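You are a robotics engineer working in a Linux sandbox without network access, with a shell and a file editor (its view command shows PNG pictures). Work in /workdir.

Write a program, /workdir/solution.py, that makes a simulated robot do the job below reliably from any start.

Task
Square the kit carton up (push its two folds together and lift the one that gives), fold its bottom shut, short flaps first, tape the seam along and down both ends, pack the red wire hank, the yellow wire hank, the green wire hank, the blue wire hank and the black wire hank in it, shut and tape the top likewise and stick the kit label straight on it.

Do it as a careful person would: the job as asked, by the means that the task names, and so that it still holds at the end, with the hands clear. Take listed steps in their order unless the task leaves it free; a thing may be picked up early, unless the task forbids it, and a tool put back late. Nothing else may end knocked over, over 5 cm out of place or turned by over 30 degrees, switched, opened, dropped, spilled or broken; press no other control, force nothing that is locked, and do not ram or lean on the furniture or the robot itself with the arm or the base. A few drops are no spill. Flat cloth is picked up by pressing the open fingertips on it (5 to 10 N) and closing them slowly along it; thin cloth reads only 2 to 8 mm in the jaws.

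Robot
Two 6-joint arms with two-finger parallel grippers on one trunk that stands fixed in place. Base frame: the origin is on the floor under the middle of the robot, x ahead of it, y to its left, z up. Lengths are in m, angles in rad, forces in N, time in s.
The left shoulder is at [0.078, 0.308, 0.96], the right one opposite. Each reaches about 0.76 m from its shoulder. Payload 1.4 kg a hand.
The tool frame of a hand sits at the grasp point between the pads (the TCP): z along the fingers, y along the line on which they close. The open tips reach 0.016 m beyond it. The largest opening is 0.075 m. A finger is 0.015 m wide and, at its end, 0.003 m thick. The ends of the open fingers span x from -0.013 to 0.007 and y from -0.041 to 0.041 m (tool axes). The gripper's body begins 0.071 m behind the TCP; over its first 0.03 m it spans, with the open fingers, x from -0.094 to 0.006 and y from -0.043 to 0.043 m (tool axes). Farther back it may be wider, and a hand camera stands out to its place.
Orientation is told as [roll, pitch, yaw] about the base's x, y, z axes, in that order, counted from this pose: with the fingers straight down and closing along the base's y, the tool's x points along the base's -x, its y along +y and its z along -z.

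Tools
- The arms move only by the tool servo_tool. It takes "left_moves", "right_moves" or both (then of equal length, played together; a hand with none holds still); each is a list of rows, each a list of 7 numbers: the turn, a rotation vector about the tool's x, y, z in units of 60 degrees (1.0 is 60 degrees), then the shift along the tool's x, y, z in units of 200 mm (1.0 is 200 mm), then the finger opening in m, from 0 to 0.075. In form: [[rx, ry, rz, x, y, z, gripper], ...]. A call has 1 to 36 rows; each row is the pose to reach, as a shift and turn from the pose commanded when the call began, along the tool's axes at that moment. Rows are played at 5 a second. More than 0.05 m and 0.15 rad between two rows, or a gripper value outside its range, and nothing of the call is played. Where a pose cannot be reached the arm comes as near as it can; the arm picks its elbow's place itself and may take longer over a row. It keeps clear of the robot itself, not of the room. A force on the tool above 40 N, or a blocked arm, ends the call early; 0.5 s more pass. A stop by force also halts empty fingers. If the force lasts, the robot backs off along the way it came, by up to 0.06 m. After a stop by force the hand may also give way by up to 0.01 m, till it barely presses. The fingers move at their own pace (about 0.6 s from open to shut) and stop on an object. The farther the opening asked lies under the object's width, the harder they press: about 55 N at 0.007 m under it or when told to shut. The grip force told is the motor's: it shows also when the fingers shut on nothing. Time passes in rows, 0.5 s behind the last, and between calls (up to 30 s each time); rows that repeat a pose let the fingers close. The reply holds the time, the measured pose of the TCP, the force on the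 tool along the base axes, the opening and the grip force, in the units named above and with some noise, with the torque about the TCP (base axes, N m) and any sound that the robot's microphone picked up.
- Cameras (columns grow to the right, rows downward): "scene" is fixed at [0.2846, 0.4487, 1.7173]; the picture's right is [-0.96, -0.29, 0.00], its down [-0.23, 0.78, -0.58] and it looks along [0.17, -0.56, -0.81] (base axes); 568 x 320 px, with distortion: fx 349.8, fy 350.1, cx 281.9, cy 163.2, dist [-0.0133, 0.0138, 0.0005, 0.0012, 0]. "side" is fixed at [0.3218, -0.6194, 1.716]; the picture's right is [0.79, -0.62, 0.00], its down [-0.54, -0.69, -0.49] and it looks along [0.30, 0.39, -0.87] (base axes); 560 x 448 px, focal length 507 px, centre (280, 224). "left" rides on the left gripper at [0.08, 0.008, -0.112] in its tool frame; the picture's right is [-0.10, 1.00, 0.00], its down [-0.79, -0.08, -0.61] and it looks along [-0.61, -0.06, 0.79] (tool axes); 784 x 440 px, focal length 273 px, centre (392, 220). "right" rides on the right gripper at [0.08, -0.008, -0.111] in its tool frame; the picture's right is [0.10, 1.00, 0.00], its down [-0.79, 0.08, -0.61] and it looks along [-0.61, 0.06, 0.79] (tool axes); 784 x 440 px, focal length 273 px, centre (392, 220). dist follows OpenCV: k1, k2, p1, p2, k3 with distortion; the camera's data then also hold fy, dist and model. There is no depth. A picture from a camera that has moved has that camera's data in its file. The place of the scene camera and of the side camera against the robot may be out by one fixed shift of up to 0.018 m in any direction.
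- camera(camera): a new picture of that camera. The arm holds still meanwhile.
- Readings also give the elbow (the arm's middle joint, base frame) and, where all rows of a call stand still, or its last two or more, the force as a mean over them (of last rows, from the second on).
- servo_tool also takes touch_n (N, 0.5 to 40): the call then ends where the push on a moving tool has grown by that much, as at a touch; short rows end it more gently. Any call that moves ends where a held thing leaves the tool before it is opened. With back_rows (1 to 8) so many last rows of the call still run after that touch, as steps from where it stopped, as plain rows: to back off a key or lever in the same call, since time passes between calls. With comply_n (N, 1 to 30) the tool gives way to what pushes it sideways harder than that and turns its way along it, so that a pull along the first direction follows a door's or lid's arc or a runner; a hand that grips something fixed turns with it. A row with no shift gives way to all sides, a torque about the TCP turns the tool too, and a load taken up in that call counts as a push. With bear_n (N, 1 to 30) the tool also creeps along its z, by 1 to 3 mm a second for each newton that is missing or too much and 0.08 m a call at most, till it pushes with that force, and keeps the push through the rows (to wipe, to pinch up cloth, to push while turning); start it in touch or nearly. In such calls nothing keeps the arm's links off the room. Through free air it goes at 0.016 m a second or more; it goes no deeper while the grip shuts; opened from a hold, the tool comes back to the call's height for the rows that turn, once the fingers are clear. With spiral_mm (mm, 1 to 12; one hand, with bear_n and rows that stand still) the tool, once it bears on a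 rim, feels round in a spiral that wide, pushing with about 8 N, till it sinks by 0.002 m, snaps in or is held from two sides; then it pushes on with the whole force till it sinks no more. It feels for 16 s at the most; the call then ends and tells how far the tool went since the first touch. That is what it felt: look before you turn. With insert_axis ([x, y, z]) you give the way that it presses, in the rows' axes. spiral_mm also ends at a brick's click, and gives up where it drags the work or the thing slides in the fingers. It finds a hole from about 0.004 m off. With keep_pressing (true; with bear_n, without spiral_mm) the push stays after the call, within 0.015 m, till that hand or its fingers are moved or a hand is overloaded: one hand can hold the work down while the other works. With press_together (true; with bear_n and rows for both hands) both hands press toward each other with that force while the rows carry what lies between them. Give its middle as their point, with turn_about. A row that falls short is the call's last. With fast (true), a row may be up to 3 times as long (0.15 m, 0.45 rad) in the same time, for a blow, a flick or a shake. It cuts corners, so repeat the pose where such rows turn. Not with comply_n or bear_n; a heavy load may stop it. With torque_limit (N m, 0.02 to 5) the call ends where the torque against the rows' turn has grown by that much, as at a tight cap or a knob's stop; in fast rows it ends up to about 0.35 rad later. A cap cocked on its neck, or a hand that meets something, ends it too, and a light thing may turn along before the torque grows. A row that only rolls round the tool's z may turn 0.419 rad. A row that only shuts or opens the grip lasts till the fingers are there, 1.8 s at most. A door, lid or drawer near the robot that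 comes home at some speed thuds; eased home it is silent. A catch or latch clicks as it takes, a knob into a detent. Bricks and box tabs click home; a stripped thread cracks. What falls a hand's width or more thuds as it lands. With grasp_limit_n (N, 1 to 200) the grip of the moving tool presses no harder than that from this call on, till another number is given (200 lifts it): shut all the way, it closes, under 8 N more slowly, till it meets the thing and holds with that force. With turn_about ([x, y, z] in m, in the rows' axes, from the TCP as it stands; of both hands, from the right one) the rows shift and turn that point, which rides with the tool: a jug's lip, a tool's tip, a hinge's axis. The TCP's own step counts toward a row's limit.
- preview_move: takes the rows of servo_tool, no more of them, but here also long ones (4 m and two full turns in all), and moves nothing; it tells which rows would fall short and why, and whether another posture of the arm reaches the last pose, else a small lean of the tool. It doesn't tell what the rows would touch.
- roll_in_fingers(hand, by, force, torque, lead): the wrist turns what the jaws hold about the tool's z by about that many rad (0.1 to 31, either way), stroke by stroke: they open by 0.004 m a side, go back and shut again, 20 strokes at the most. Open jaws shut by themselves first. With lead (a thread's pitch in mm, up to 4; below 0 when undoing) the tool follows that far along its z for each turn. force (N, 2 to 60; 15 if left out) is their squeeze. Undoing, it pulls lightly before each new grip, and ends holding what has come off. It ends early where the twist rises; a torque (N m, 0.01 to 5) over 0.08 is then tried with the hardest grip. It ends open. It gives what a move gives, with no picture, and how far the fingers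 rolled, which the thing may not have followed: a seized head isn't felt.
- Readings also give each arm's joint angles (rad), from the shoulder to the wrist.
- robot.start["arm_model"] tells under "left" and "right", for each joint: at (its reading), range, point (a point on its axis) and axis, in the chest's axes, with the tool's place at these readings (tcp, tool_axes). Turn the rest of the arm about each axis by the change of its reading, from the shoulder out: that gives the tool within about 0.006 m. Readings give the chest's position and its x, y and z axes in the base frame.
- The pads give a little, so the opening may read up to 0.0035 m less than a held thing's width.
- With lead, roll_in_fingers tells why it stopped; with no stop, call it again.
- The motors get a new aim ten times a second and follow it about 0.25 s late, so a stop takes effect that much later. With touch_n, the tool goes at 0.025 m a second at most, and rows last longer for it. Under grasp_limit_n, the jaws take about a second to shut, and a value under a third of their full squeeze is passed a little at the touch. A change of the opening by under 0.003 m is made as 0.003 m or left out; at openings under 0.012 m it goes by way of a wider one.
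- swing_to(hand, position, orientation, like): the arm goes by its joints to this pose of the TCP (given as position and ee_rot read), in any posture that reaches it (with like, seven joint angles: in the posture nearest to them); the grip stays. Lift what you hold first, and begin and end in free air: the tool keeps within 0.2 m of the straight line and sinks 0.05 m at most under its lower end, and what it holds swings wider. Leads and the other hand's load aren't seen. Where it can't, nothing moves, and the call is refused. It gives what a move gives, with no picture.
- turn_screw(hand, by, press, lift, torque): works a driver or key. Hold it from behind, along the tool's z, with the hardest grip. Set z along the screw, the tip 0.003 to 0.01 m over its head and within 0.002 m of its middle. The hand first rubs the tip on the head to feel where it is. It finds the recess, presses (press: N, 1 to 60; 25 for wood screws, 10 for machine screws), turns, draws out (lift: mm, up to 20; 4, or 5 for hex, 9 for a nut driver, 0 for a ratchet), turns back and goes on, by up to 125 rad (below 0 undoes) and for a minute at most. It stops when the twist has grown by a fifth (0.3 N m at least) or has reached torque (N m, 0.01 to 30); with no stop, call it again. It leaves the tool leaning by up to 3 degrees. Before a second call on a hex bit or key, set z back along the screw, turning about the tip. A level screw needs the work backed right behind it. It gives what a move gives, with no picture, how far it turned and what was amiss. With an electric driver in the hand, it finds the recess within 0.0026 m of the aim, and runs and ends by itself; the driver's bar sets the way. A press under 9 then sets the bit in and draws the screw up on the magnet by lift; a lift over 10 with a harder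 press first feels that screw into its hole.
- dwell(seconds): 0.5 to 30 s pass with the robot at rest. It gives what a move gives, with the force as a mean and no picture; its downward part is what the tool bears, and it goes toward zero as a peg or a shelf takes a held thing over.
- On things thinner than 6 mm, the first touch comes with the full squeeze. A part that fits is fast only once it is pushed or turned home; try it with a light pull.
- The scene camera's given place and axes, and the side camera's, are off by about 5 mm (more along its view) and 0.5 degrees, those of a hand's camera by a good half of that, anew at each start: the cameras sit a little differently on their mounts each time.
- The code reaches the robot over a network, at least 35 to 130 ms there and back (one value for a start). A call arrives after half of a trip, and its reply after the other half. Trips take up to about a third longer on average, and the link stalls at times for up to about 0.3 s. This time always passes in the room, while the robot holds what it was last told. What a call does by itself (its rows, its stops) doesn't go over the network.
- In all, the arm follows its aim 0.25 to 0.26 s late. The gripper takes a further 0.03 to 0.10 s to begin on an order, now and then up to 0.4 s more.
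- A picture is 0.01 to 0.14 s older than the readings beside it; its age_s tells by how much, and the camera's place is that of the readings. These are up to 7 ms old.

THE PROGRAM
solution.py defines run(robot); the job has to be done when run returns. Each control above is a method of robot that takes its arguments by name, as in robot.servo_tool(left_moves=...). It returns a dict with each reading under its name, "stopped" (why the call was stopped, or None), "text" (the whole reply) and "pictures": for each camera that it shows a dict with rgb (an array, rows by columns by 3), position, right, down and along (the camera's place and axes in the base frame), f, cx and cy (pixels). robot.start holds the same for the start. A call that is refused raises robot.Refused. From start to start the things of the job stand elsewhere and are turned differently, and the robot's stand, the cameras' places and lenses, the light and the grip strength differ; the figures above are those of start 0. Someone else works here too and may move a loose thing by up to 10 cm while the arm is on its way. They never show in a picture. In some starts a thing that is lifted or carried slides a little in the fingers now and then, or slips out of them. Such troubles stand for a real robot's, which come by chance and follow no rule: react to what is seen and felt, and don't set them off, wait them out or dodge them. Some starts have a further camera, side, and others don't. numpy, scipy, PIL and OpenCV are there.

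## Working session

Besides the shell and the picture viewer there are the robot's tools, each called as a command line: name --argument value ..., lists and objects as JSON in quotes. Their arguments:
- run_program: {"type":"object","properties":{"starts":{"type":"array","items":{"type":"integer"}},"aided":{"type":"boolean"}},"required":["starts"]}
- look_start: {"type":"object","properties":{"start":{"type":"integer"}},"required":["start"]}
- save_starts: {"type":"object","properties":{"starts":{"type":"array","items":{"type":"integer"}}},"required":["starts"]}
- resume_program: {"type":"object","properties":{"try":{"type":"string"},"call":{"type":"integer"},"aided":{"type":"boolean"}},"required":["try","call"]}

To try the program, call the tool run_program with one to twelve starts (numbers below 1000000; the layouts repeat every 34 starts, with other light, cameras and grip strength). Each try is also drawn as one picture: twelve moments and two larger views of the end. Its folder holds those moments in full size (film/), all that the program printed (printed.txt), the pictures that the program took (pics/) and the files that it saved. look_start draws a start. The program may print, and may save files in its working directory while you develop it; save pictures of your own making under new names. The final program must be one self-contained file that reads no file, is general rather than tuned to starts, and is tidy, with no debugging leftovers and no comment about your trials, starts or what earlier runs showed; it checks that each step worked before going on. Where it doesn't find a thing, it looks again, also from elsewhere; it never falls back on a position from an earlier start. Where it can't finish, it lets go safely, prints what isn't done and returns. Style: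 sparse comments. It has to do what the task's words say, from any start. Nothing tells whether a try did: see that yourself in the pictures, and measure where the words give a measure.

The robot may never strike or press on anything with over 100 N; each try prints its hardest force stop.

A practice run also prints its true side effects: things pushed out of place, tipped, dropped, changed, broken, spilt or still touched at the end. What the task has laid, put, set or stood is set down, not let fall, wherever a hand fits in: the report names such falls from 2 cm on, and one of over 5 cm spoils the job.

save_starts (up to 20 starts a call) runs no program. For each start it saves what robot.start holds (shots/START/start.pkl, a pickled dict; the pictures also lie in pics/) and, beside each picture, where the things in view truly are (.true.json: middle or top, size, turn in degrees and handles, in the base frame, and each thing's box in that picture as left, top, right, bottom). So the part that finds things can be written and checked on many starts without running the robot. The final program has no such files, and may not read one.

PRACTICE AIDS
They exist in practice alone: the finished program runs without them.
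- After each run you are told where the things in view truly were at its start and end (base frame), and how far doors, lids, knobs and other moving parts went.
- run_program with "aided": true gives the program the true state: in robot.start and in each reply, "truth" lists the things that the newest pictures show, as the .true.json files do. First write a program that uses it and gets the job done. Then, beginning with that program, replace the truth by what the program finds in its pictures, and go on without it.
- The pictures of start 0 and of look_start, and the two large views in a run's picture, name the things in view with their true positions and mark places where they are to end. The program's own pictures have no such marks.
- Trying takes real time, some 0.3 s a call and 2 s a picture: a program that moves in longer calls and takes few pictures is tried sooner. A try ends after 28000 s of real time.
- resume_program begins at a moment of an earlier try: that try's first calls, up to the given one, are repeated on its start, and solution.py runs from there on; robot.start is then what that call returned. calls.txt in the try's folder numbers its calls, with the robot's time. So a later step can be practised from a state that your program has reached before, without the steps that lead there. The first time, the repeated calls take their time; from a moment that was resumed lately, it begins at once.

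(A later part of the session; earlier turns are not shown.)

View /workdir/out/a.png

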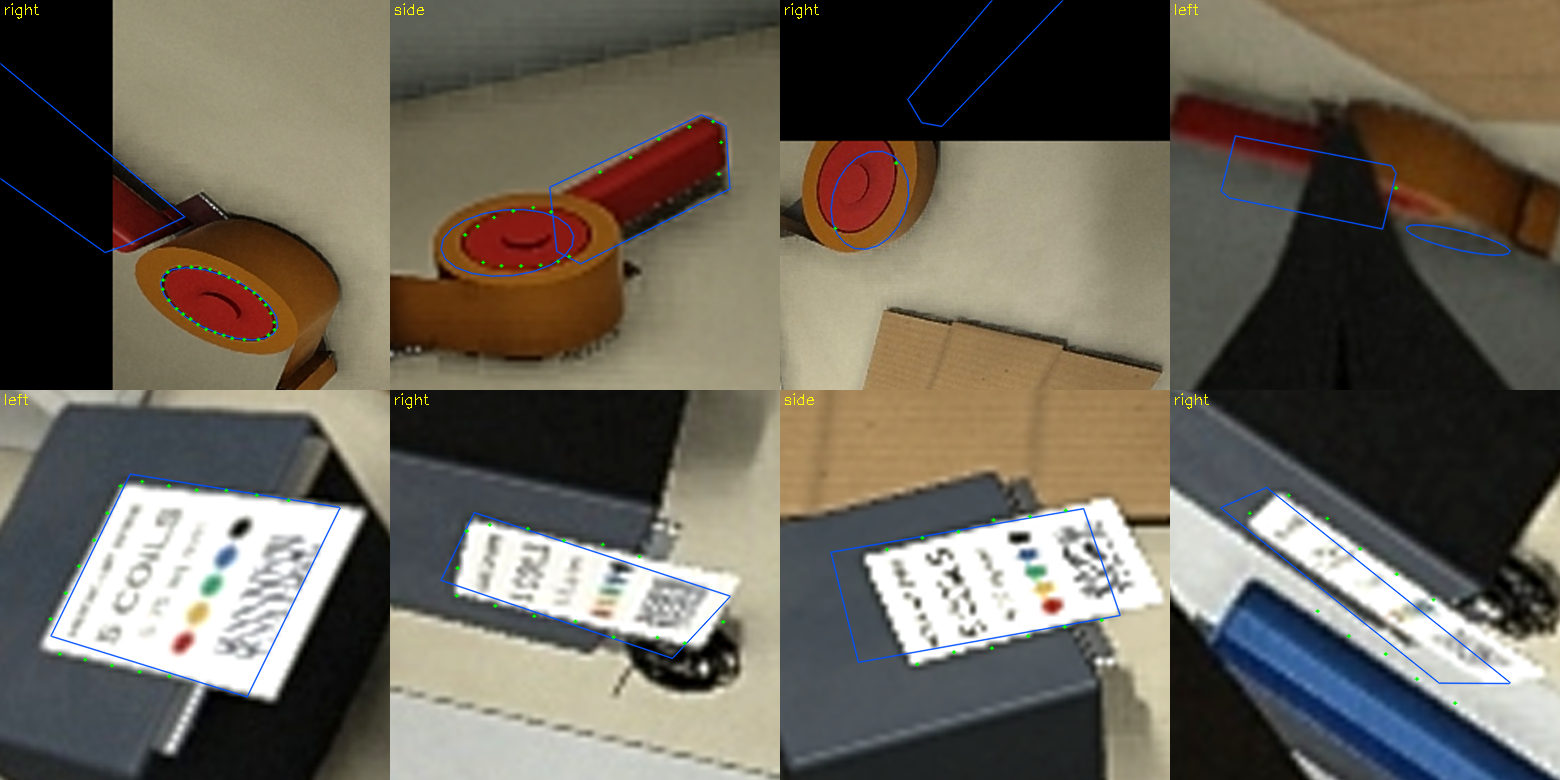

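```bash
cd /workdir; ls; ls src dev; wc -l src/*.py dev/job.py dev/harness.py dev/devrun.py dev/dry.py dev/geo.py; cat src/kin.py
```

```text
dev
old
out
pics
runs
shots
solution.py
src
start0
dev:
__pycache__
ba_gun.py
calrun.py
crop.py
devrun.py
dry.py
dry0.sh
fit.py
geo.py
gunx.py
harness.py
job.py
jq.py
kin.py
lay.py
lg.sh
ls.py
mk.sh
motion.py
ortho.py
see0.py
sheet.py
t1.py
t10.py
t11.py
t12.py
t13.py
t14.py
t15.py
t2.py
t3.py
t4.py
t5.py
t6.py
t7.py
t8.py
t9.py
vis.py

src:
kin.py
motion.py
see.py
  148 src/kin.py
  178 src/motion.py
  448 src/see.py
  387 dev/job.py
  115 dev/harness.py
   37 dev/devrun.py
   46 dev/dry.py
   54 dev/geo.py
 1413 total
import cv2
import numpy as np
from scipy.optimize import least_squares
from scipy.spatial.transform import Rotation

X, Y, Z = np.eye(3)
LEVEL = X + Y
DOWN = np.diag([-1.0, 1.0, -1.0])
TABLE = 0.74
rad = np.radians


class Failed(Exception):
    pass


def vec(*a):
    return np.array(a, float)


def norm(v):
    return float(np.linalg.norm(v))


def unit(v):
    return np.asarray(v, float) / (norm(v) + 1e-12)


def wrap(a, period=2 * np.pi):
    return (a + period / 2) % period - period / 2


def az(angle):
    return vec(np.cos(angle), np.sin(angle), 0)


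def heading(v):
    return float(np.arctan2(v[1], v[0]))


def at_height(p, z):
    return vec(p[0], p[1], z)


def cross(a, b):
    return vec(a[1] * b[2] - a[2] * b[1], a[2] * b[0] - a[0] * b[2], a[0] * b[1] - a[1] * b[0])


def exp_rot(rv):
    return cv2.Rodrigues(np.asarray(rv, float))[0]


def log_rot(R):
    return Rotation.from_matrix(R).as_rotvec()


def turn(axis, angle):
    return exp_rot(unit(axis) * angle)


def from_rpy(rpy):
    return Rotation.from_euler('xyz', rpy).as_matrix() @ DOWN


def to_rpy(R):
    return Rotation.from_matrix(R @ DOWN).as_euler('xyz')


def tool_axes(z, y=None, x=None):
    z = unit(z)
    if y is None:
        y = cross(z, x)
    y = unit(y - z * np.dot(y, z))
    return np.column_stack([cross(y, z), y, z])


def leaning(toward, degrees):
    """Finger direction: down, tipped toward a level direction."""
    return toward * np.sin(rad(degrees)) - Z * np.cos(rad(degrees))


SIDES = {'left': 1, 'right': -1}
UPPER, FORE, FORE_BEND, WRIST = 0.264, 0.25224, 0.24017, 0.074
WRIST_TO_TCP = vec(0.044, 0.0, 0.1663)
Q_LOW = vec(-2.58, -1.536, 0.035, -1.536, -1.536, -2.06)
Q_HIGH = vec(2.58, 2.059, 3.054, 1.536, 1.536, 2.06)


class Arm:
    """Kinematics in the motors' angles; offset is what the joints truly add to them."""

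    def __init__(self, side, offset=np.zeros(6)):
        self.base = vec(0.06, 0.3 * SIDES[side], 0.96)
        self.offset = offset

    def chain(self, q):
        """Shoulder, elbow, two wrist points, the TCP and the tool's axes."""
        q = q + self.offset
        out = az(q[0])
        pts = [self.base + 0.02 * out]
        pitch = q[1] + q[2] + q[3]
        for length, a in ((UPPER, q[1]), (FORE, q[1] + q[2] - FORE_BEND), (WRIST, pitch)):
            pts.append(pts[-1] + length * (np.sin(a) * out + np.cos(a) * Z))
        R = exp_rot(Z * q[0]) @ exp_rot(Y * pitch) @ exp_rot(X * q[4]) @ exp_rot(Z * q[5])
        return pts + [pts[-1] + R @ WRIST_TO_TCP], R

    def tcp(self, q):
        pts, R = self.chain(q)
        return pts[4], R

    def ik(self, p, R):
        """Joint angles and their least distance from a limit (below 0: out of reach)."""
        w = p - R @ WRIST_TO_TCP - self.base
        yaw = heading(w)
        M = exp_rot(-Z * yaw) @ R
        pitch = np.arctan2(M[0, 2], M[2, 2]) % (2 * np.pi)
        r = np.hypot(w[0], w[1]) - 0.02 - WRIST * np.sin(pitch)
        h = w[2] - WRIST * np.cos(pitch)
        d = np.hypot(r, h)
        bend = np.arccos(min(max((d * d - UPPER ** 2 - FORE ** 2) / (2 * UPPER * FORE), -1), 1))
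        q1 = np.arctan2(r, h) - np.arctan2(FORE * np.sin(bend), UPPER + FORE * np.cos(bend))
        q2 = bend + FORE_BEND
        q = vec(yaw, q1, q2, wrap(pitch - q1 - q2), -np.arcsin(min(max(M[1, 2], -1), 1)),
                np.arctan2(M[1, 0], M[1, 1])) - self.offset
        return q, min((q - Q_LOW).min(), (Q_HIGH - q).min(), 8 * (UPPER + FORE - d))

    def outward(self, p):
        return unit((p - self.base) * LEVEL)

    def eased(self, p, R, most=0.45, spare=0.03):
        """R, pitched outward just as far as the arm needs to reach p."""
        across = cross(Z, self.outward(p))
        best, best_margin = R, self.ik(p, R)[1]
        for angle in np.arange(0.02, most, 0.02):
            if best_margin >= spare:
                break
            pitched = turn(across, -angle) @ R
            margin = self.ik(p, pitched)[1]
            if margin > best_margin + 0.005:
                best, best_margin = pitched, margin
        return best

    def jacobian(self, q):
        pts, R = self.chain(q)
        across = cross(Z, az(q[0] + self.offset[0]))
        axes = [Z, across, across, across, (R @ turn(Z, -q[5] - self.offset[5]))[:, 0], R[:, 2]]
        pivots = [self.base, *pts[:4], pts[3]]
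        return np.array([[*cross(a, pts[4] - c), *a] for a, c in zip(axes, pivots)]).T
```

```bash
cd /workdir; cat src/motion.py
```

```text
from kin import *

DRY_FRICTION = vec(0.006, -0.004, 0.019, 0.020, 0.0175, 0.017)
LOAD_FRICTION = vec(0, 0.08, 0, 0.09, 0.07, 0)
BIAS = vec(0, -0.001, -0.004, 0, 0, 0)
STIFFNESS = vec(80, 80, 80, 10, 10, 10)
OPEN = 0.075


class Hand:
    """One arm: its goal (p, R, g), the joint command that makes up for friction and load, and the readings."""

    def __init__(self, side, reply):
        self.side, self.sign = side, SIDES[side]
        self.told, self.arm = Arm(side), Arm(side)
        self.g, self.weight = OPEN, None
        self.read(reply)
        self.resync()
        self.exact = True

    def read(self, reply):
        s = self.side
        self.q = self.told.ik(vec(*reply[s + '_position']), from_rpy(reply[s + '_ee_rot']))[0]
        self.pos, self.rot = self.arm.tcp(self.q)
        self.force = vec(*reply.get(s + '_mean force', reply[s + '_wrist_force']))
        self.opening = reply[s + '_opening']

    def resync(self):
        self.p, self.R = self.pos, self.rot
        self.goal, self.command = self.q.copy(), self.q.copy()
        self.slack, self.push = np.zeros((2, 6))
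        self.exact = False

    def calibrate(self, offset):
        self.arm = Arm(self.side, offset)
        self.p, self.R = self.arm.tcp(self.goal)
        self.pos, self.rot = self.arm.tcp(self.q)

    def friction(self, q):
        """How far each joint stays behind its command."""
        middle = self.arm.tcp(q)[1] @ vec(-0.034, 0, -0.106)
        levers = self.arm.jacobian(q).T @ np.r_[Z, cross(middle, Z)]
        return DRY_FRICTION + LOAD_FRICTION * np.abs(levers) * (1.2 if self.weight else 1)

    def sag(self, q, push=np.zeros(6)):
        """Joint offsets that carry what the hand holds and give a push at the TCP."""
        if self.weight:
            newtons, centre = self.weight
            push = push + np.r_[newtons * Z, cross(self.arm.tcp(q)[1] @ centre, newtons * Z)]
        return self.arm.jacobian(q).T @ push / STIFFNESS + BIAS


def blend(a, b, t):
    return a[0] + (b[0] - a[0]) * t, a[1] @ exp_rot(log_rot(a[1].T @ b[1]) * t), b[2], a[3] + (b[3] - a[3]) * t


def steps_between(a, b, step, swing):
    return max(norm(b[0] - a[0]) / step, norm(log_rot(a[1].T @ b[1])) / swing)


class Rig:
    def __init__(self, robot):
        self.robot = robot
        self.left, self.right = self.hands = Hand('left', robot.start), Hand('right', robot.start)
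        self.heard = ''

    def call(self, name, **args):
        reply = getattr(self.robot, name)(**args)
        if 'left_position' in reply:
            self.left.read(reply)
            self.right.read(reply)
        self.heard += str(reply.get('heard', ''))
        return reply

    def play(self, plans, **options):
        """plans: {hand: [(joint command, opening), ...]}. True if all of it was played."""
        rows = {h: [] for h in plans}
        last = {h: h.command for h in plans}
        for i in range(len(next(iter(plans.values())))):
            aim = {h: np.clip(plan[i][0], Q_LOW + 0.01, Q_HIGH - 0.01) for h, plan in plans.items()}
            n = int(max(steps_between(h.told.tcp(last[h]), h.told.tcp(aim[h]), 0.046, 0.14) for h in plans)) + 1
            for h in plans:
                rows[h] += [(last[h] + (aim[h] - last[h]) * (k + 1) / n, plans[h][i][1]) for k in range(n)]
            last = aim
        total = len(next(iter(rows.values())))
        size = int(np.ceil(total / np.ceil(total / 36)))
        for first in range(0, total, size):
            moves = {}
            for h in plans:
                p0, R0 = h.told.tcp(h.command)
                poses = [(*h.told.tcp(q), g) for q, g in rows[h][first:first + size]]
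                moves[h.side + '_moves'] = [np.r_[log_rot(R0.T @ R) * 3 / np.pi, R0.T @ (p - p0) * 5, g].tolist()
                                            for p, R, g in poses]
            reply = self.call('servo_tool', **moves, **options)
            for h in plans:
                h.command, h.g = rows[h][first:first + size][-1]
            if reply['stopped'] or 'out of reach' in reply['text']:
                for h in plans:
                    h.resync()
                    if not reply['stopped']:
                        self.swing(h, h.pos, h.rot)
                return False
        return True

    def move(self, paths, step=0.03, swing=0.12, hold=1, **options):
        """paths: {hand: [(p, R, g[, push]), ...]}, played together; None keeps a value."""
        poses = {h: [(h.p, h.R, h.g, h.push)] for h in paths}
        for i in range(max(map(len, paths.values()))):
            legs = {}
            for h, path in paths.items():
                a = poses[h][-1]
                b = path[i] if i < len(path) else a
                push = np.r_[b[3], np.zeros(6)][:6] if len(b) > 3 and b[3] is not None else np.zeros(6)
                legs[h] = a, (*(old if new is None else new for old, new in zip(a[:3], b)), push)
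            n = max(1, int(np.ceil(max(steps_between(a, b, step, swing) for a, b in legs.values()) - 1e-6)))
            for h, (a, b) in legs.items():
                poses[h] += [blend(a, b, (k + 1) / n) for k in range(n)]
        poses = {h: [(p, h.arm.eased(p, R), *rest) for p, R, *rest in v[1:]] for h, v in poses.items()}
        solved = {h: [h.arm.ik(*pose[:2]) for pose in v] for h, v in poses.items()}
        for h, v in solved.items():
            worst = int(np.argmin([margin for q, margin in v]))
            if v[worst][1] < -0.03:
                raise Failed(f'the {h.side} hand cannot reach {poses[h][worst][0].round(3)} {v[worst][0].round(2)}')
        plans = {h: [] for h in paths}
        for h, v in solved.items():
            for (q, margin), (p, R, g, push) in zip(v, poses[h]):
                friction = h.friction(q)
                h.slack = np.clip(h.slack + 6 * (q - h.goal), -friction, friction)
                h.goal, h.p, h.R, h.push = q, p, R, push
                plans[h].append((q + h.slack + h.sag(q, push), g))
            plans[h] += plans[h][-1:] * hold
        return self.play(plans, **options)

    def travel(self, paths, **options):
        """Like move, but by the joints from waypoint to waypoint, which keeps them within their ranges."""
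        dense = {h: [] for h in paths}
        last = {h: (h.p, h.R) for h in paths}
        for i in range(max(map(len, paths.values()))):
            legs = {}
            for h, path in paths.items():
                p, R, g = path[min(i, len(path) - 1)][:3]
                p, R = last[h][0] if p is None else p, last[h][1] if R is None else R
                legs[h] = h.arm.ik(*last[h])[0], h.arm.ik(p, h.arm.eased(p, R))[0], g
                last[h] = h.arm.tcp(legs[h][1])
            n = int(max(max(steps_between(h.arm.tcp(a), last[h], 0.034, 0.11), np.abs(b - a).max() / 0.2)
                        for h, (a, b, g) in legs.items())) + 1
            for h, (a, b, g) in legs.items():
                dense[h] += [(*h.arm.tcp(a + (b - a) * (k + 1) / n), g) for k in range(n)]
        return self.move(dense, step=0.045, swing=0.14, **options)

    def go(self, hand, p=None, R=None, g=None, push=None, **options):
        return self.move({hand: [(p, R, g, push)]}, **options)

    def settle(self, *hands, tol=0.003, tries=2):
        """In free air, correct the command till the readings meet the goal."""
        for h in hands:
            if not h.exact:
                self.swing(h, h.p, h.R)
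        for _ in range(tries):
            plans = {}
            for h in hands:
                if steps_between((h.pos, h.rot), (h.p, h.R), tol, 8 * tol) > 1:
                    miss, friction = h.goal - h.q, 0.9 * h.friction(h.goal)
                    lag = h.command - h.q - h.sag(h.goal)
                    h.slack = np.where(miss > 0.003, np.maximum(lag, friction),
                                       np.where(miss < -0.003, np.minimum(lag, -friction), h.slack))
                    plans[h] = [(h.goal + h.slack + h.sag(h.goal), h.g)] * 2
            if not plans:
                return
            self.play(plans)

    def swing(self, hand, p, R):
        q = hand.arm.ik(p, R)[0]
        position, axes = hand.told.tcp(q)
        reply = self.call('swing_to', hand=hand.side, position=position.tolist(), orientation=to_rpy(axes).tolist())
        hand.resync()
        if not reply['stopped']:
            hand.p, hand.R, hand.goal, hand.command, hand.exact = p, R, q, q, True
```

```bash
cd /workdir; cat src/see.py
```

```text
from motion import *

LONG, WIDE, HIGH, FLAP, BOARD = 0.2, 0.14, 0.091, 0.071, 0.0036
HANK_Z, LABEL_Z = TABLE + 0.012, TABLE + 0.075
COLOURS = 'red', 'yellow', 'green', 'blue', 'black'
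BACKLASH = 0.002
CELL = 0.005
GRID = np.stack(np.meshgrid(np.arange(0.1, 0.9, CELL), np.arange(-0.8, 0.45, CELL), [0], indexing='ij'), -1)[:, :, 0]
CORNERS = np.array([(a, b, c) for a in (-1, 1) for b in (-1, 1) for c in (-1, 1)])


def disc(r):
    return cv2.getStructuringElement(cv2.MORPH_ELLIPSE, (2 * r + 1, 2 * r + 1))


def morph(mask, how, r):
    return cv2.morphologyEx(mask.astype('u1'), how, disc(r)) > 0


def blur(a, sigma):
    return cv2.GaussianBlur(a.astype('f4'), (0, 0), sigma)


def mount(side):
    """Place and axes of a hand's camera in its tool frame."""
    s = SIDES[side]
    return vec(0.0803, 0.0078 * s, -0.1113), tool_axes(vec(-0.6093, -0.0597 * s, 0.7906), x=vec(-0.0995 * s, 0.995, 0))


class View:
    """One picture: where its camera stood, and its pixels sorted by colour against the bare table's."""

    def __init__(self, name, picture, tint=None, lag=0):
        self.name = name
        self.told = vec(*picture['position']), np.array([picture[k] for k in ('right', 'down', 'along')], float).T
        self.at, self.axes = self.told
        if name in SIDES:
            place, axes = mount(name)
            R = self.axes @ axes.T
            self.q = Arm(name).ik(self.at - R @ place, R)[0] - lag
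        self.f = vec(picture['f'], picture.get('fy', picture['f']))
        self.centre = vec(picture['cx'], picture['cy']) - 0.5
        self.dist = vec(*picture.get('dist', np.zeros(5)))
        self.size = vec(*picture['rgb'].shape[1::-1])
        rgb = blur(picture['rgb'], 0.8)
        logs = np.log(rgb + 4)
        pixels = np.dstack([logs[..., 0] - logs[..., 1], logs[..., 2] - logs[..., 1], rgb[..., 1]])
        self.tint = self.table_tint(pixels) if tint is None else tint
        r, b, v = pixels[..., 0] - self.tint[0], pixels[..., 1] - self.tint[1], pixels[..., 2] / self.tint[2]
        self.bright = v
        self.masks = m = {
            'red': (r > 0.45) & (b > -0.75 * r), 'yellow': (b < -0.55) & (r < -0.36 * b),
            'green': (r < -0.35) & (b < 0.1), 'blue': (b > 0.35) & (r < -0.15),
            'black': (v < 0.36) & (np.hypot(r, b - 0.1) < 0.3),
            'tape': (b < -0.6) & (r > -0.3 * b) & (r < -b),
            'bare': (np.hypot(r, b) < 0.09) & (v > 0.4),
            'white': (np.hypot(r, b - 0.14) < 0.08) & (v > 0.7),
            'slate': (np.hypot(r + 0.14, b - 0.3) < 0.12) & (v > 0.2) & (v < 0.7)}
        m['card'] = (r > 0.1) & (r < 0.42) & (b < -0.1) & (b > -0.65) & (v > 0.1) | m['tape']

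    def table_tint(self, pixels):
        uv = self.project(GRID[48:112, 60:230].reshape(-1, 3) + TABLE * Z)
        found = self.sample(pixels, uv[self.inside(uv)])
        found = found[found[:, 2] > 0.7 * np.percentile(found[:, 2], 90)]
        tint = found[np.argmax([(np.abs(found - c)[:, :2].max(1) < 0.03).sum() for c in found[::40]]) * 40]
        for _ in range(3):
            tint = np.median(found[np.abs(found - tint)[:, :2].max(1) < 0.06], 0)
        return tint

    def place(self, fix):
        """fix: the camera's shift and turn on its mount, then its arm's joint offsets."""
        if self.name in SIDES:
            p, R = Arm(self.name, fix[6:]).tcp(self.q)
            place, axes = mount(self.name)
            self.at, self.axes = p + R @ (place + fix[:3]), R @ exp_rot(fix[3:6]) @ axes
        else:
            self.at, self.axes = self.told[0] + fix[:3], exp_rot(fix[3:6]) @ self.told[1]
        return self

    def depth(self, points):
        return (points - self.at) @ self.axes[:, 2]

    def project(self, points):
        d = (points - self.at) @ self.axes
        xy = d[..., :2] / np.maximum(d[..., 2:], 0.005)
        if self.dist.any():
            k1, k2, p1, p2, k3 = self.dist
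            x, y = xy[..., :1], xy[..., 1:]
            r = np.minimum(x * x + y * y, 2)
            xy = xy * (1 + k1 * r + k2 * r * r + k3 * r ** 3 + 2 * p1 * y + 2 * p2 * x) + r * (p2, p1)
        return xy * self.f + self.centre

    def on_level(self, uv, z):
        xy = (uv - self.centre) / self.f
        if self.dist.any():
            xy = cv2.undistortPoints(xy.reshape(1, 1, 2), np.eye(3), self.dist).ravel()
        ray = self.axes @ np.r_[xy, 1]
        return self.at + ray * (z - self.at[2]) / min(ray[2], -1e-3)

    def inside(self, uv, margin=1):
        return ((uv >= margin) & (uv <= self.size - 1 - margin)).all(-1)

    def sample(self, image, uv):
        i = np.clip(np.round(uv), 0, self.size - 1).astype(int)
        return image[i[..., 1], i[..., 0]]

    def shows(self, mask, points):
        uv = self.project(points)
        return self.sample(self.masks[mask], uv) & self.inside(uv)

    def hanks(self, colour, z=HANK_Z):
        """Pixel and place of each coil of that colour that lies free and in full view."""
        labels, stats, middles = cv2.connectedComponentsWithStats(morph(self.masks[colour], cv2.MORPH_CLOSE, 1).astype('u1'))[1:]
        patch = np.stack(np.meshgrid(*[np.linspace(-0.05, 0.05, 101)] * 2, [0]), -1)[:, :, 0]
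        found = []
        for i in np.flatnonzero(stats[1:, 4] > 30) + 1:
            p = self.on_level(middles[i], z)
            ray = p - self.at
            if not (0.1 < p[0] < 0.9 and -0.8 < p[1] < 0.6 and -ray[2] > 0.4 * norm(ray)
                    and 0.025 < stats[i, 2:4].max() * self.depth(p) / self.f[0] < 0.16):
                continue
            uv = self.project(p + patch)
            body = morph(self.sample(labels, uv) == i, cv2.MORPH_OPEN, 1)
            body = morph(morph(body, cv2.MORPH_CLOSE, 4), cv2.MORPH_OPEN, 3).astype('u1')
            if body.sum() < 400:
                continue
            body = cv2.fillConvexPoly(body, cv2.convexHull(cv2.findNonZero(body)), 1) > 0
            ring = uv[morph(body, cv2.MORPH_DILATE, 9) & ~morph(body, cv2.MORPH_DILATE, 4)]
            if (1100 < body.sum() < 5000 and ((self.sample(self.bright, ring) > 0.28) & self.inside(ring)).mean() > 0.93
                    and self.sample(self.masks['bare'], ring).mean() > 0.5):
                p = p + patch[body].mean(0)
                found.append((self.project(p), p))
        return found


def brick(middle, half, axes=np.eye(3)):
    return middle + (CORNERS * half) @ axes


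class Model:
    """Convex parts of one colour. state: x, y, heading, then what else of its shape is fitted."""
    colour, behind, spread = 'card', None, ()

    def __init__(self, *state):
        self.state = vec(*state)

    def parts(self, state):
        return [part @ turn(Z, -state[2]) + at_height(state, TABLE) for part in self.shape(state[3:])]

    @property
    def origin(self):
        return at_height(self.state, TABLE)

    @property
    def axes(self):
        return turn(Z, self.state[2])

    def masks(self, view):
        own = view.masks[self.colour]
        return own, ~own & (view.bright > 0.3)

    def outline(self, view, reach):
        """Points on the outline (as pairs of corners and a share), their normals, and that edge in the picture."""
        parts = self.parts(self.state)
        corners = np.vstack(parts)
        uv, first, hulls, marks = view.project(corners), 0, [], []
        for part in parts:
            a = first + cv2.convexHull(uv[first:first + len(part)].astype('f4'), returnPoints=False).ravel()
            b = np.roll(a, -1)
            first += len(part)
            if view.depth(part).min() > 0.02:
                length = np.hypot(*(uv[b] - uv[a]).T) + 1e-9
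                normals = (uv[b] - uv[a])[:, ::-1] * (1, -1) / length[:, None]
                hulls.append((normals, (normals * uv[a]).sum(1)))
                for i, j, n, count in zip(a, b, normals, np.minimum(np.round(length / 7), 14).astype(int)):
                    marks += [(i, j, (k + 0.5) / count, *n) for k in range(count)]
        marks = np.array(marks).reshape(-1, 5)
        uv, normals = view.project(between(corners, marks)), marks[:, 3:]
        seen = view.inside(uv, 3)
        for sides, offsets in hulls:
            seen &= ((uv + 0.3 * normals) @ sides.T > offsets).any(1)
        marks, uv = marks[seen], uv[seen]
        steps = np.arange(-reach - 2, reach + 3.6, 0.5)
        line = uv[:, None] + steps[:, None] * marks[:, None, 3:]
        own, behind = (view.sample(mask, line) & view.inside(line) for mask in self.masks(view))
        edge = own[:, :-11] & own[:, 2:-9] & own[:, 4:-7] & ~own[:, 5:-6] & behind[:, 9:-2] & behind[:, 11:]
        nearest = np.where(edge, np.abs(steps[4:-7]), 1e3).argmin(1)
        found = line[np.arange(len(line)), nearest + 4] + 0.25 * marks[:, 3:]
        return marks[edge.any(1)], found[edge.any(1)]

    def cover(self, views):
        """A function of the state: its own colour less the background within the outline, in shares of all seen."""
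        maps = []
        for view in views:
            own, behind = self.masks(view)
            maps.append(cv2.resize(own.astype('f4') - behind, None, fx=0.5, fy=0.5, interpolation=cv2.INTER_AREA))
        sizes = None

        def score(state):
            nonlocal sizes
            parts, sums = self.parts(state), []
            for view, values in zip(views, maps):
                canvas = np.zeros(values.shape, 'u1')
                for part in parts:
                    uv = np.clip(view.project(part) * 4 - 2, -3e4, 3e4).astype('i4')
                    cv2.fillConvexPoly(canvas, cv2.convexHull(uv), 1, cv2.LINE_8, 3)
                sums.append(cv2.mean(values, canvas)[0] * cv2.countNonZero(canvas))
            if sizes is None:
                sizes = vec(*[(v.f[0] / max(norm(self.origin - v.at), 0.3)) ** 2 / 4 for v in views])
            return float((sums / sizes).mean())
        return score

    def search(self, views, turns=(0,), step=0.03):
        """Slide and turn the model till it covers most of its colour."""
        score, results = self.cover(views), []
        moves = np.eye(3, len(self.state)) * vec(1, 1, 9)[:, None]

        def climb(state, sizes):
            best = score(state)
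            for size in sizes:
                for _ in range(6):
                    value, k = max((score(state + size * m), k) for k, m in enumerate([*moves, *-moves]))
                    if value <= best:
                        break
                    best, state = value, state + size * [*moves, *-moves][k]
            return best, state
        for angle in turns:
            results.append(climb(self.state + angle * moves[2] / 9, (step, step / 2)))
        self.score, self.state = climb(max(results, key=lambda r: r[0])[1], (step / 4, step / 8))
        return self

    def refine(self, views, reaches=(8, 4, 2)):
        """Fit the outline to the pictures' edges."""
        guess, spread = self.state, np.r_[0.03, 0.03, 0.2, self.spread]
        for reach in reaches:
            edges = [(view, *self.outline(view, reach)) for view in views]

            def misses(x):
                corners = np.vstack(self.parts(guess + x * spread))
                return np.concatenate([edge_misses(corners, *e) for e in edges] + [2 * x])
            fit = least_squares(misses, (self.state - guess) / spread, loss='cauchy', f_scale=0.3 * reach + 0.4, max_nfev=6)
            self.state = guess + fit.x * spread
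        self.support = int((np.abs(fit.fun[:-len(guess)]) < 1.5).sum())
        return self

    def misfit(self, views):
        """The shares of background within the outline and of its own colour just outside."""
        within, around = np.ones(2), np.ones(2)
        for view in views:
            canvas = np.zeros(view.bright.shape, 'u1')
            for part in self.parts(self.state):
                cv2.fillConvexPoly(canvas, cv2.convexHull(np.clip(view.project(part).round(), -3e4, 3e4).astype('i4')), 1)
            own, behind = self.masks(view)
            inner = morph(canvas, cv2.MORPH_ERODE, 2)
            ring = morph(canvas, cv2.MORPH_DILATE, 6) & ~morph(canvas, cv2.MORPH_DILATE, 2)
            within += behind[inner].sum(), own[inner].sum()
            around += own[ring].sum(), behind[ring].sum()
        return within[0] / within.sum(), around[0] / around.sum()


def between(corners, marks):
    a, b = corners[marks[:, 0].astype(int)], corners[marks[:, 1].astype(int)]
    return a + (b - a) * marks[:, 2:3]


def edge_misses(corners, view, marks, found):
    return ((view.project(between(corners, marks)) - found) * marks[:, 3:]).sum(1)


class Carton(Model):
    """Beyond its pose, the state holds the angle at the folds and those of the short and long flaps that point up."""
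    RESTS = {'lying': np.eye(3), 'inverted': turn(X, -np.pi / 2), 'upright': turn(X, np.pi / 2), 'on end': turn(Y, np.pi / 2)}

    def __init__(self, rest, middle, angle, walls=90, short=0, long=0, sealed=False, give=(8, 8, 8)):
        super().__init__(*middle[:2], angle, *rad([walls, short, long, short, long]))
        self.rest, self.sealed, self.spread = rest, sealed, rad([*give, *give[1:]])

    def shape(self, angles):
        walls = X * np.cos(angles[0]) + Z * np.sin(angles[0])
        inward = cross(Y, walls)
        lift = BOARD / 2 * np.cos(angles[0]) ** 2 * Z
        panels = [(-WIDE / 2 * walls - lift, X, Z), (-LONG / 2 * X + lift, walls, inward),
                  (WIDE / 2 * walls + lift, X, -Z), (LONG / 2 * X - lift, walls, -inward)]
        parts = []
        for k, (middle, along, inward) in enumerate(panels):
            width, hinge = (WIDE, HIGH / 2 - BOARD) if k % 2 else (LONG, HIGH / 2)
            parts.append(brick(middle, (width / 2, hinge, BOARD / 2), np.array([along, Y, inward])))
            for end in (-1, 1):
                angle = angles[(2, 1, 4, 3)[k]] if (end < 0) == (self.rest == 'inverted') else np.pi / 2 * self.sealed
                out = end * Y * np.cos(angle) + inward * np.sin(angle)
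                parts.append(brick(middle + end * hinge * Y + FLAP / 2 * out, (width / 2 - 0.002, FLAP / 2, BOARD / 2),
                                   np.array([along, out, cross(along, out)])))
        parts = np.array(parts) @ self.RESTS[self.rest].T
        return parts - parts[..., 2].min() * Z


class Gun(Model):
    """The tape gun on its side: the red core of its roll, at the origin, and its red handle."""
    colour = 'red'

    def shape(self, _):
        core = np.array([0.038 * az(a) + 0.055 * Z for a in np.arange(20) * np.pi / 10])
        return core, brick(vec(-0.125, -0.026, 0.029), (0.062, 0.011, 0.022))


class Label(Model):
    colour, height = 'white', LABEL_Z

    def shape(self, _):
        return [brick((self.height - TABLE) * Z, (0.045, 0.028, 0.0002))]

    def masks(self, view):
        own = morph(view.masks['white'], cv2.MORPH_CLOSE, 2)
        return own, ~own & (view.bright > 0.15)


def votes(views, mask, z):
    """For each cell of the level z: how many views show that colour there."""
    return sum(view.shows(mask, GRID + z * Z).astype('f4') for view in views)


def peak(values):
    return GRID[np.unravel_index(np.argmax(values), values.shape)]


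def near(p, radius):
    return np.linalg.norm((GRID - p)[..., :2], axis=-1) < radius


def agreed(points, radius):
    """Indices of the largest group of points that lie together."""
    gaps = np.array([[norm(a - b) for a in points] for b in points])
    return np.flatnonzero(gaps[np.argmax(np.exp(-(gaps / radius) ** 2).sum(1))] < 1.5 * radius)


class Eyes:
    def __init__(self, rig):
        self.rig = rig
        self.fixed = [name for name in rig.robot.start['pictures'] if name not in SIDES]
        self.fix = {name: np.zeros(12 if name in SIDES else 6) for name in [*SIDES, *self.fixed]}
        self.tint, self.hanks = {}, {}
        self.carton = self.gun = self.label = None

    def shoot(self, name):
        lag = BACKLASH * np.sign(getattr(self.rig, name).slack) if name in SIDES else 0
        return name, self.rig.call('camera', camera=name)['pictures'][name], lag

    def view(self, name, picture, lag):
        return View(name, picture, self.tint.get(name), lag).place(self.fix[name])

    def look(self, *names):
        return [self.view(*self.shoot(name)) for name in names]

    def sight_hanks(self, views, radius):
        sightings = []
        for colour in COLOURS:
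            found = [(view, colour, uv, p) for view in views for uv, p in view.hanks(colour)]
            if found:
                found = [found[i] for i in agreed([f[3] for f in found], radius)]
                weights = [(view.f[0] / norm(p - view.at)) ** 2 for view, _, _, p in found]
                self.hanks[colour] = np.average([f[3] for f in found], 0, weights)
                sightings += [f[:3] for f in found]
        return sightings

    def adjust(self, views, sightings, models, reach):
        """Fit the cameras' mounts, the joints' offsets and the things' places to all views at once."""
        mounts = np.r_[[0.003] * 3, [0.005] * 3]
        blocks = [(np.r_[mounts, rad([1, 0.5, 0.4, 3, 3, 3])] if name in SIDES else mounts * np.repeat([4, 2], 3), 0 * fix, fix)
                  for name, fix in self.fix.items()]
        blocks += [(vec(0.1, 0.1, 0.002), at_height(p, HANK_Z), p) for p in self.hanks.values()]
        blocks += [(np.r_[0.1, 0.1, 1, m.spread], m.state.copy(), m.state) for m in models]
        fringe = np.full(len(self.fix), 0.5)
        blocks += [(0 * fringe + 0.4, fringe.copy(), fringe)]
        spread, prior, now = (np.concatenate(column) for column in zip(*blocks))
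        edges = [[(view, *m.outline(view, reach)) for view in views] for m in models]
        placed = {}

        def misses(x):
            for (_, _, values), new in zip(blocks, np.split(prior + x * spread, np.cumsum([len(b[0]) for b in blocks]))):
                values[:] = new
            for view in views:
                if not np.array_equal(placed.get(view), self.fix[view.name]):
                    placed[view] = self.fix[view.name].copy()
                    view.place(placed[view])
            pixels = [view.project(self.hanks[colour]) - uv for view, colour, uv in sightings]
            for m, seen in zip(models, edges):
                corners, inset = np.vstack(m.parts(m.state)), dict(zip(self.fix, fringe))
                pixels += [0.4 * (edge_misses(corners, *e) - inset[e[0].name]) for e in seen]
            pixels = np.concatenate(pixels) / 0.6
            scale = 0.5 * reach + 0.5
            return np.r_[np.sign(pixels) * scale * np.sqrt(np.log1p((pixels / scale) ** 2)), x]
        fit = least_squares(misses, (now - prior) / spread, max_nfev=7, ftol=1e-3)
        return float(np.percentile(np.abs(misses(fit.x)[:-len(spread)]), 85))

    def find_flat(self, views):
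        start = peak(blur(votes(views, 'card', TABLE + 0.008) - votes(views, 'tape', TABLE + 0.008), 14))
        return Carton('lying', start, 0, walls=2, give=(0.5, 0.1, 0.1)).search(views, rad([0, 45, 90, 135]))

    def face_flat(self, views, flat):
        """Of the upper layer's two panels the short one lies at the low fold; a slot parts their flaps."""
        def slot(offset):
            spots = np.array([[(offset + a, side * b, 0.009) for side in (-1, 1) for b in np.linspace(0.052, 0.104, 9)]
                              for a in np.linspace(-0.012, 0.012, 25)]) @ flat.axes.T + flat.origin
            depths = []
            for view in views:
                uv = view.project(spots)
                values = view.sample(view.bright, uv)
                clear = view.sample(view.masks['card'], uv)[[0, -1]].all(0) & view.inside(uv).all(0)
                if clear.sum() > 4:
                    profile = values[:, clear].mean(1)
                    depths.append(1 - profile.min() / np.median(profile))
            return np.mean(depths) if depths else 0
        self.slots=slot(-0.03), slot(0.03)
        if slot(0.03) > slot(-0.03):
            flat.state[2] += np.pi
        flat.state[2] = wrap(flat.state[2])

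    def find_gun(self, views):
        start = peak(blur(votes(views, 'tape', TABLE + 0.045), 9))
        return Gun(*start[:2], 0).search(views, rad(np.arange(0, 360, 45)), 0.02).refine(views)

    def find_label(self, views):
        slate, white = votes(views, 'slate', LABEL_Z), votes(views, 'white', LABEL_Z)
        feeder = peak(blur(slate, 8))
        start = peak((blur(white, 4) - blur(white, 12)) * near(feeder, 0.11))
        label = Label(*start[:2], heading(feeder - start)).search(views, rad([0, -40, 40]), 0.012).refine(views)
        if label.axes[:, 0] @ (feeder - label.origin) < 0:
            label.state[2] += np.pi
        return label

    def survey(self, shots):
        """Calibrate cameras and arms on the things that lie about, and map the table."""
        self.tint = {}
        tints = [(shot[0], self.view(*shot).tint) for shot in shots]
        self.tint = {name: np.median([t for n, t in tints if n == name], 0) for name in self.fix}
        views = [self.view(*shot) for shot in shots]
        self.adjust(views, self.sight_hanks(views, 0.05), [], 16)
        sightings = self.sight_hanks(views, 0.02)
        self.carton = self.find_flat(views)
        self.adjust(views, sightings, [self.carton], 12)
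        self.face_flat(views, self.carton)
        self.adjust(views, sightings, [self.carton], 5)
        self.gun, self.label = self.find_gun(views), self.find_label(views)
        error = self.adjust(views, sightings, [self.carton, self.gun, self.label], 3)
        for hand in self.rig.hands:
            hand.calibrate(self.fix[hand.side][6:].copy())
        self.views=views
        return error
```

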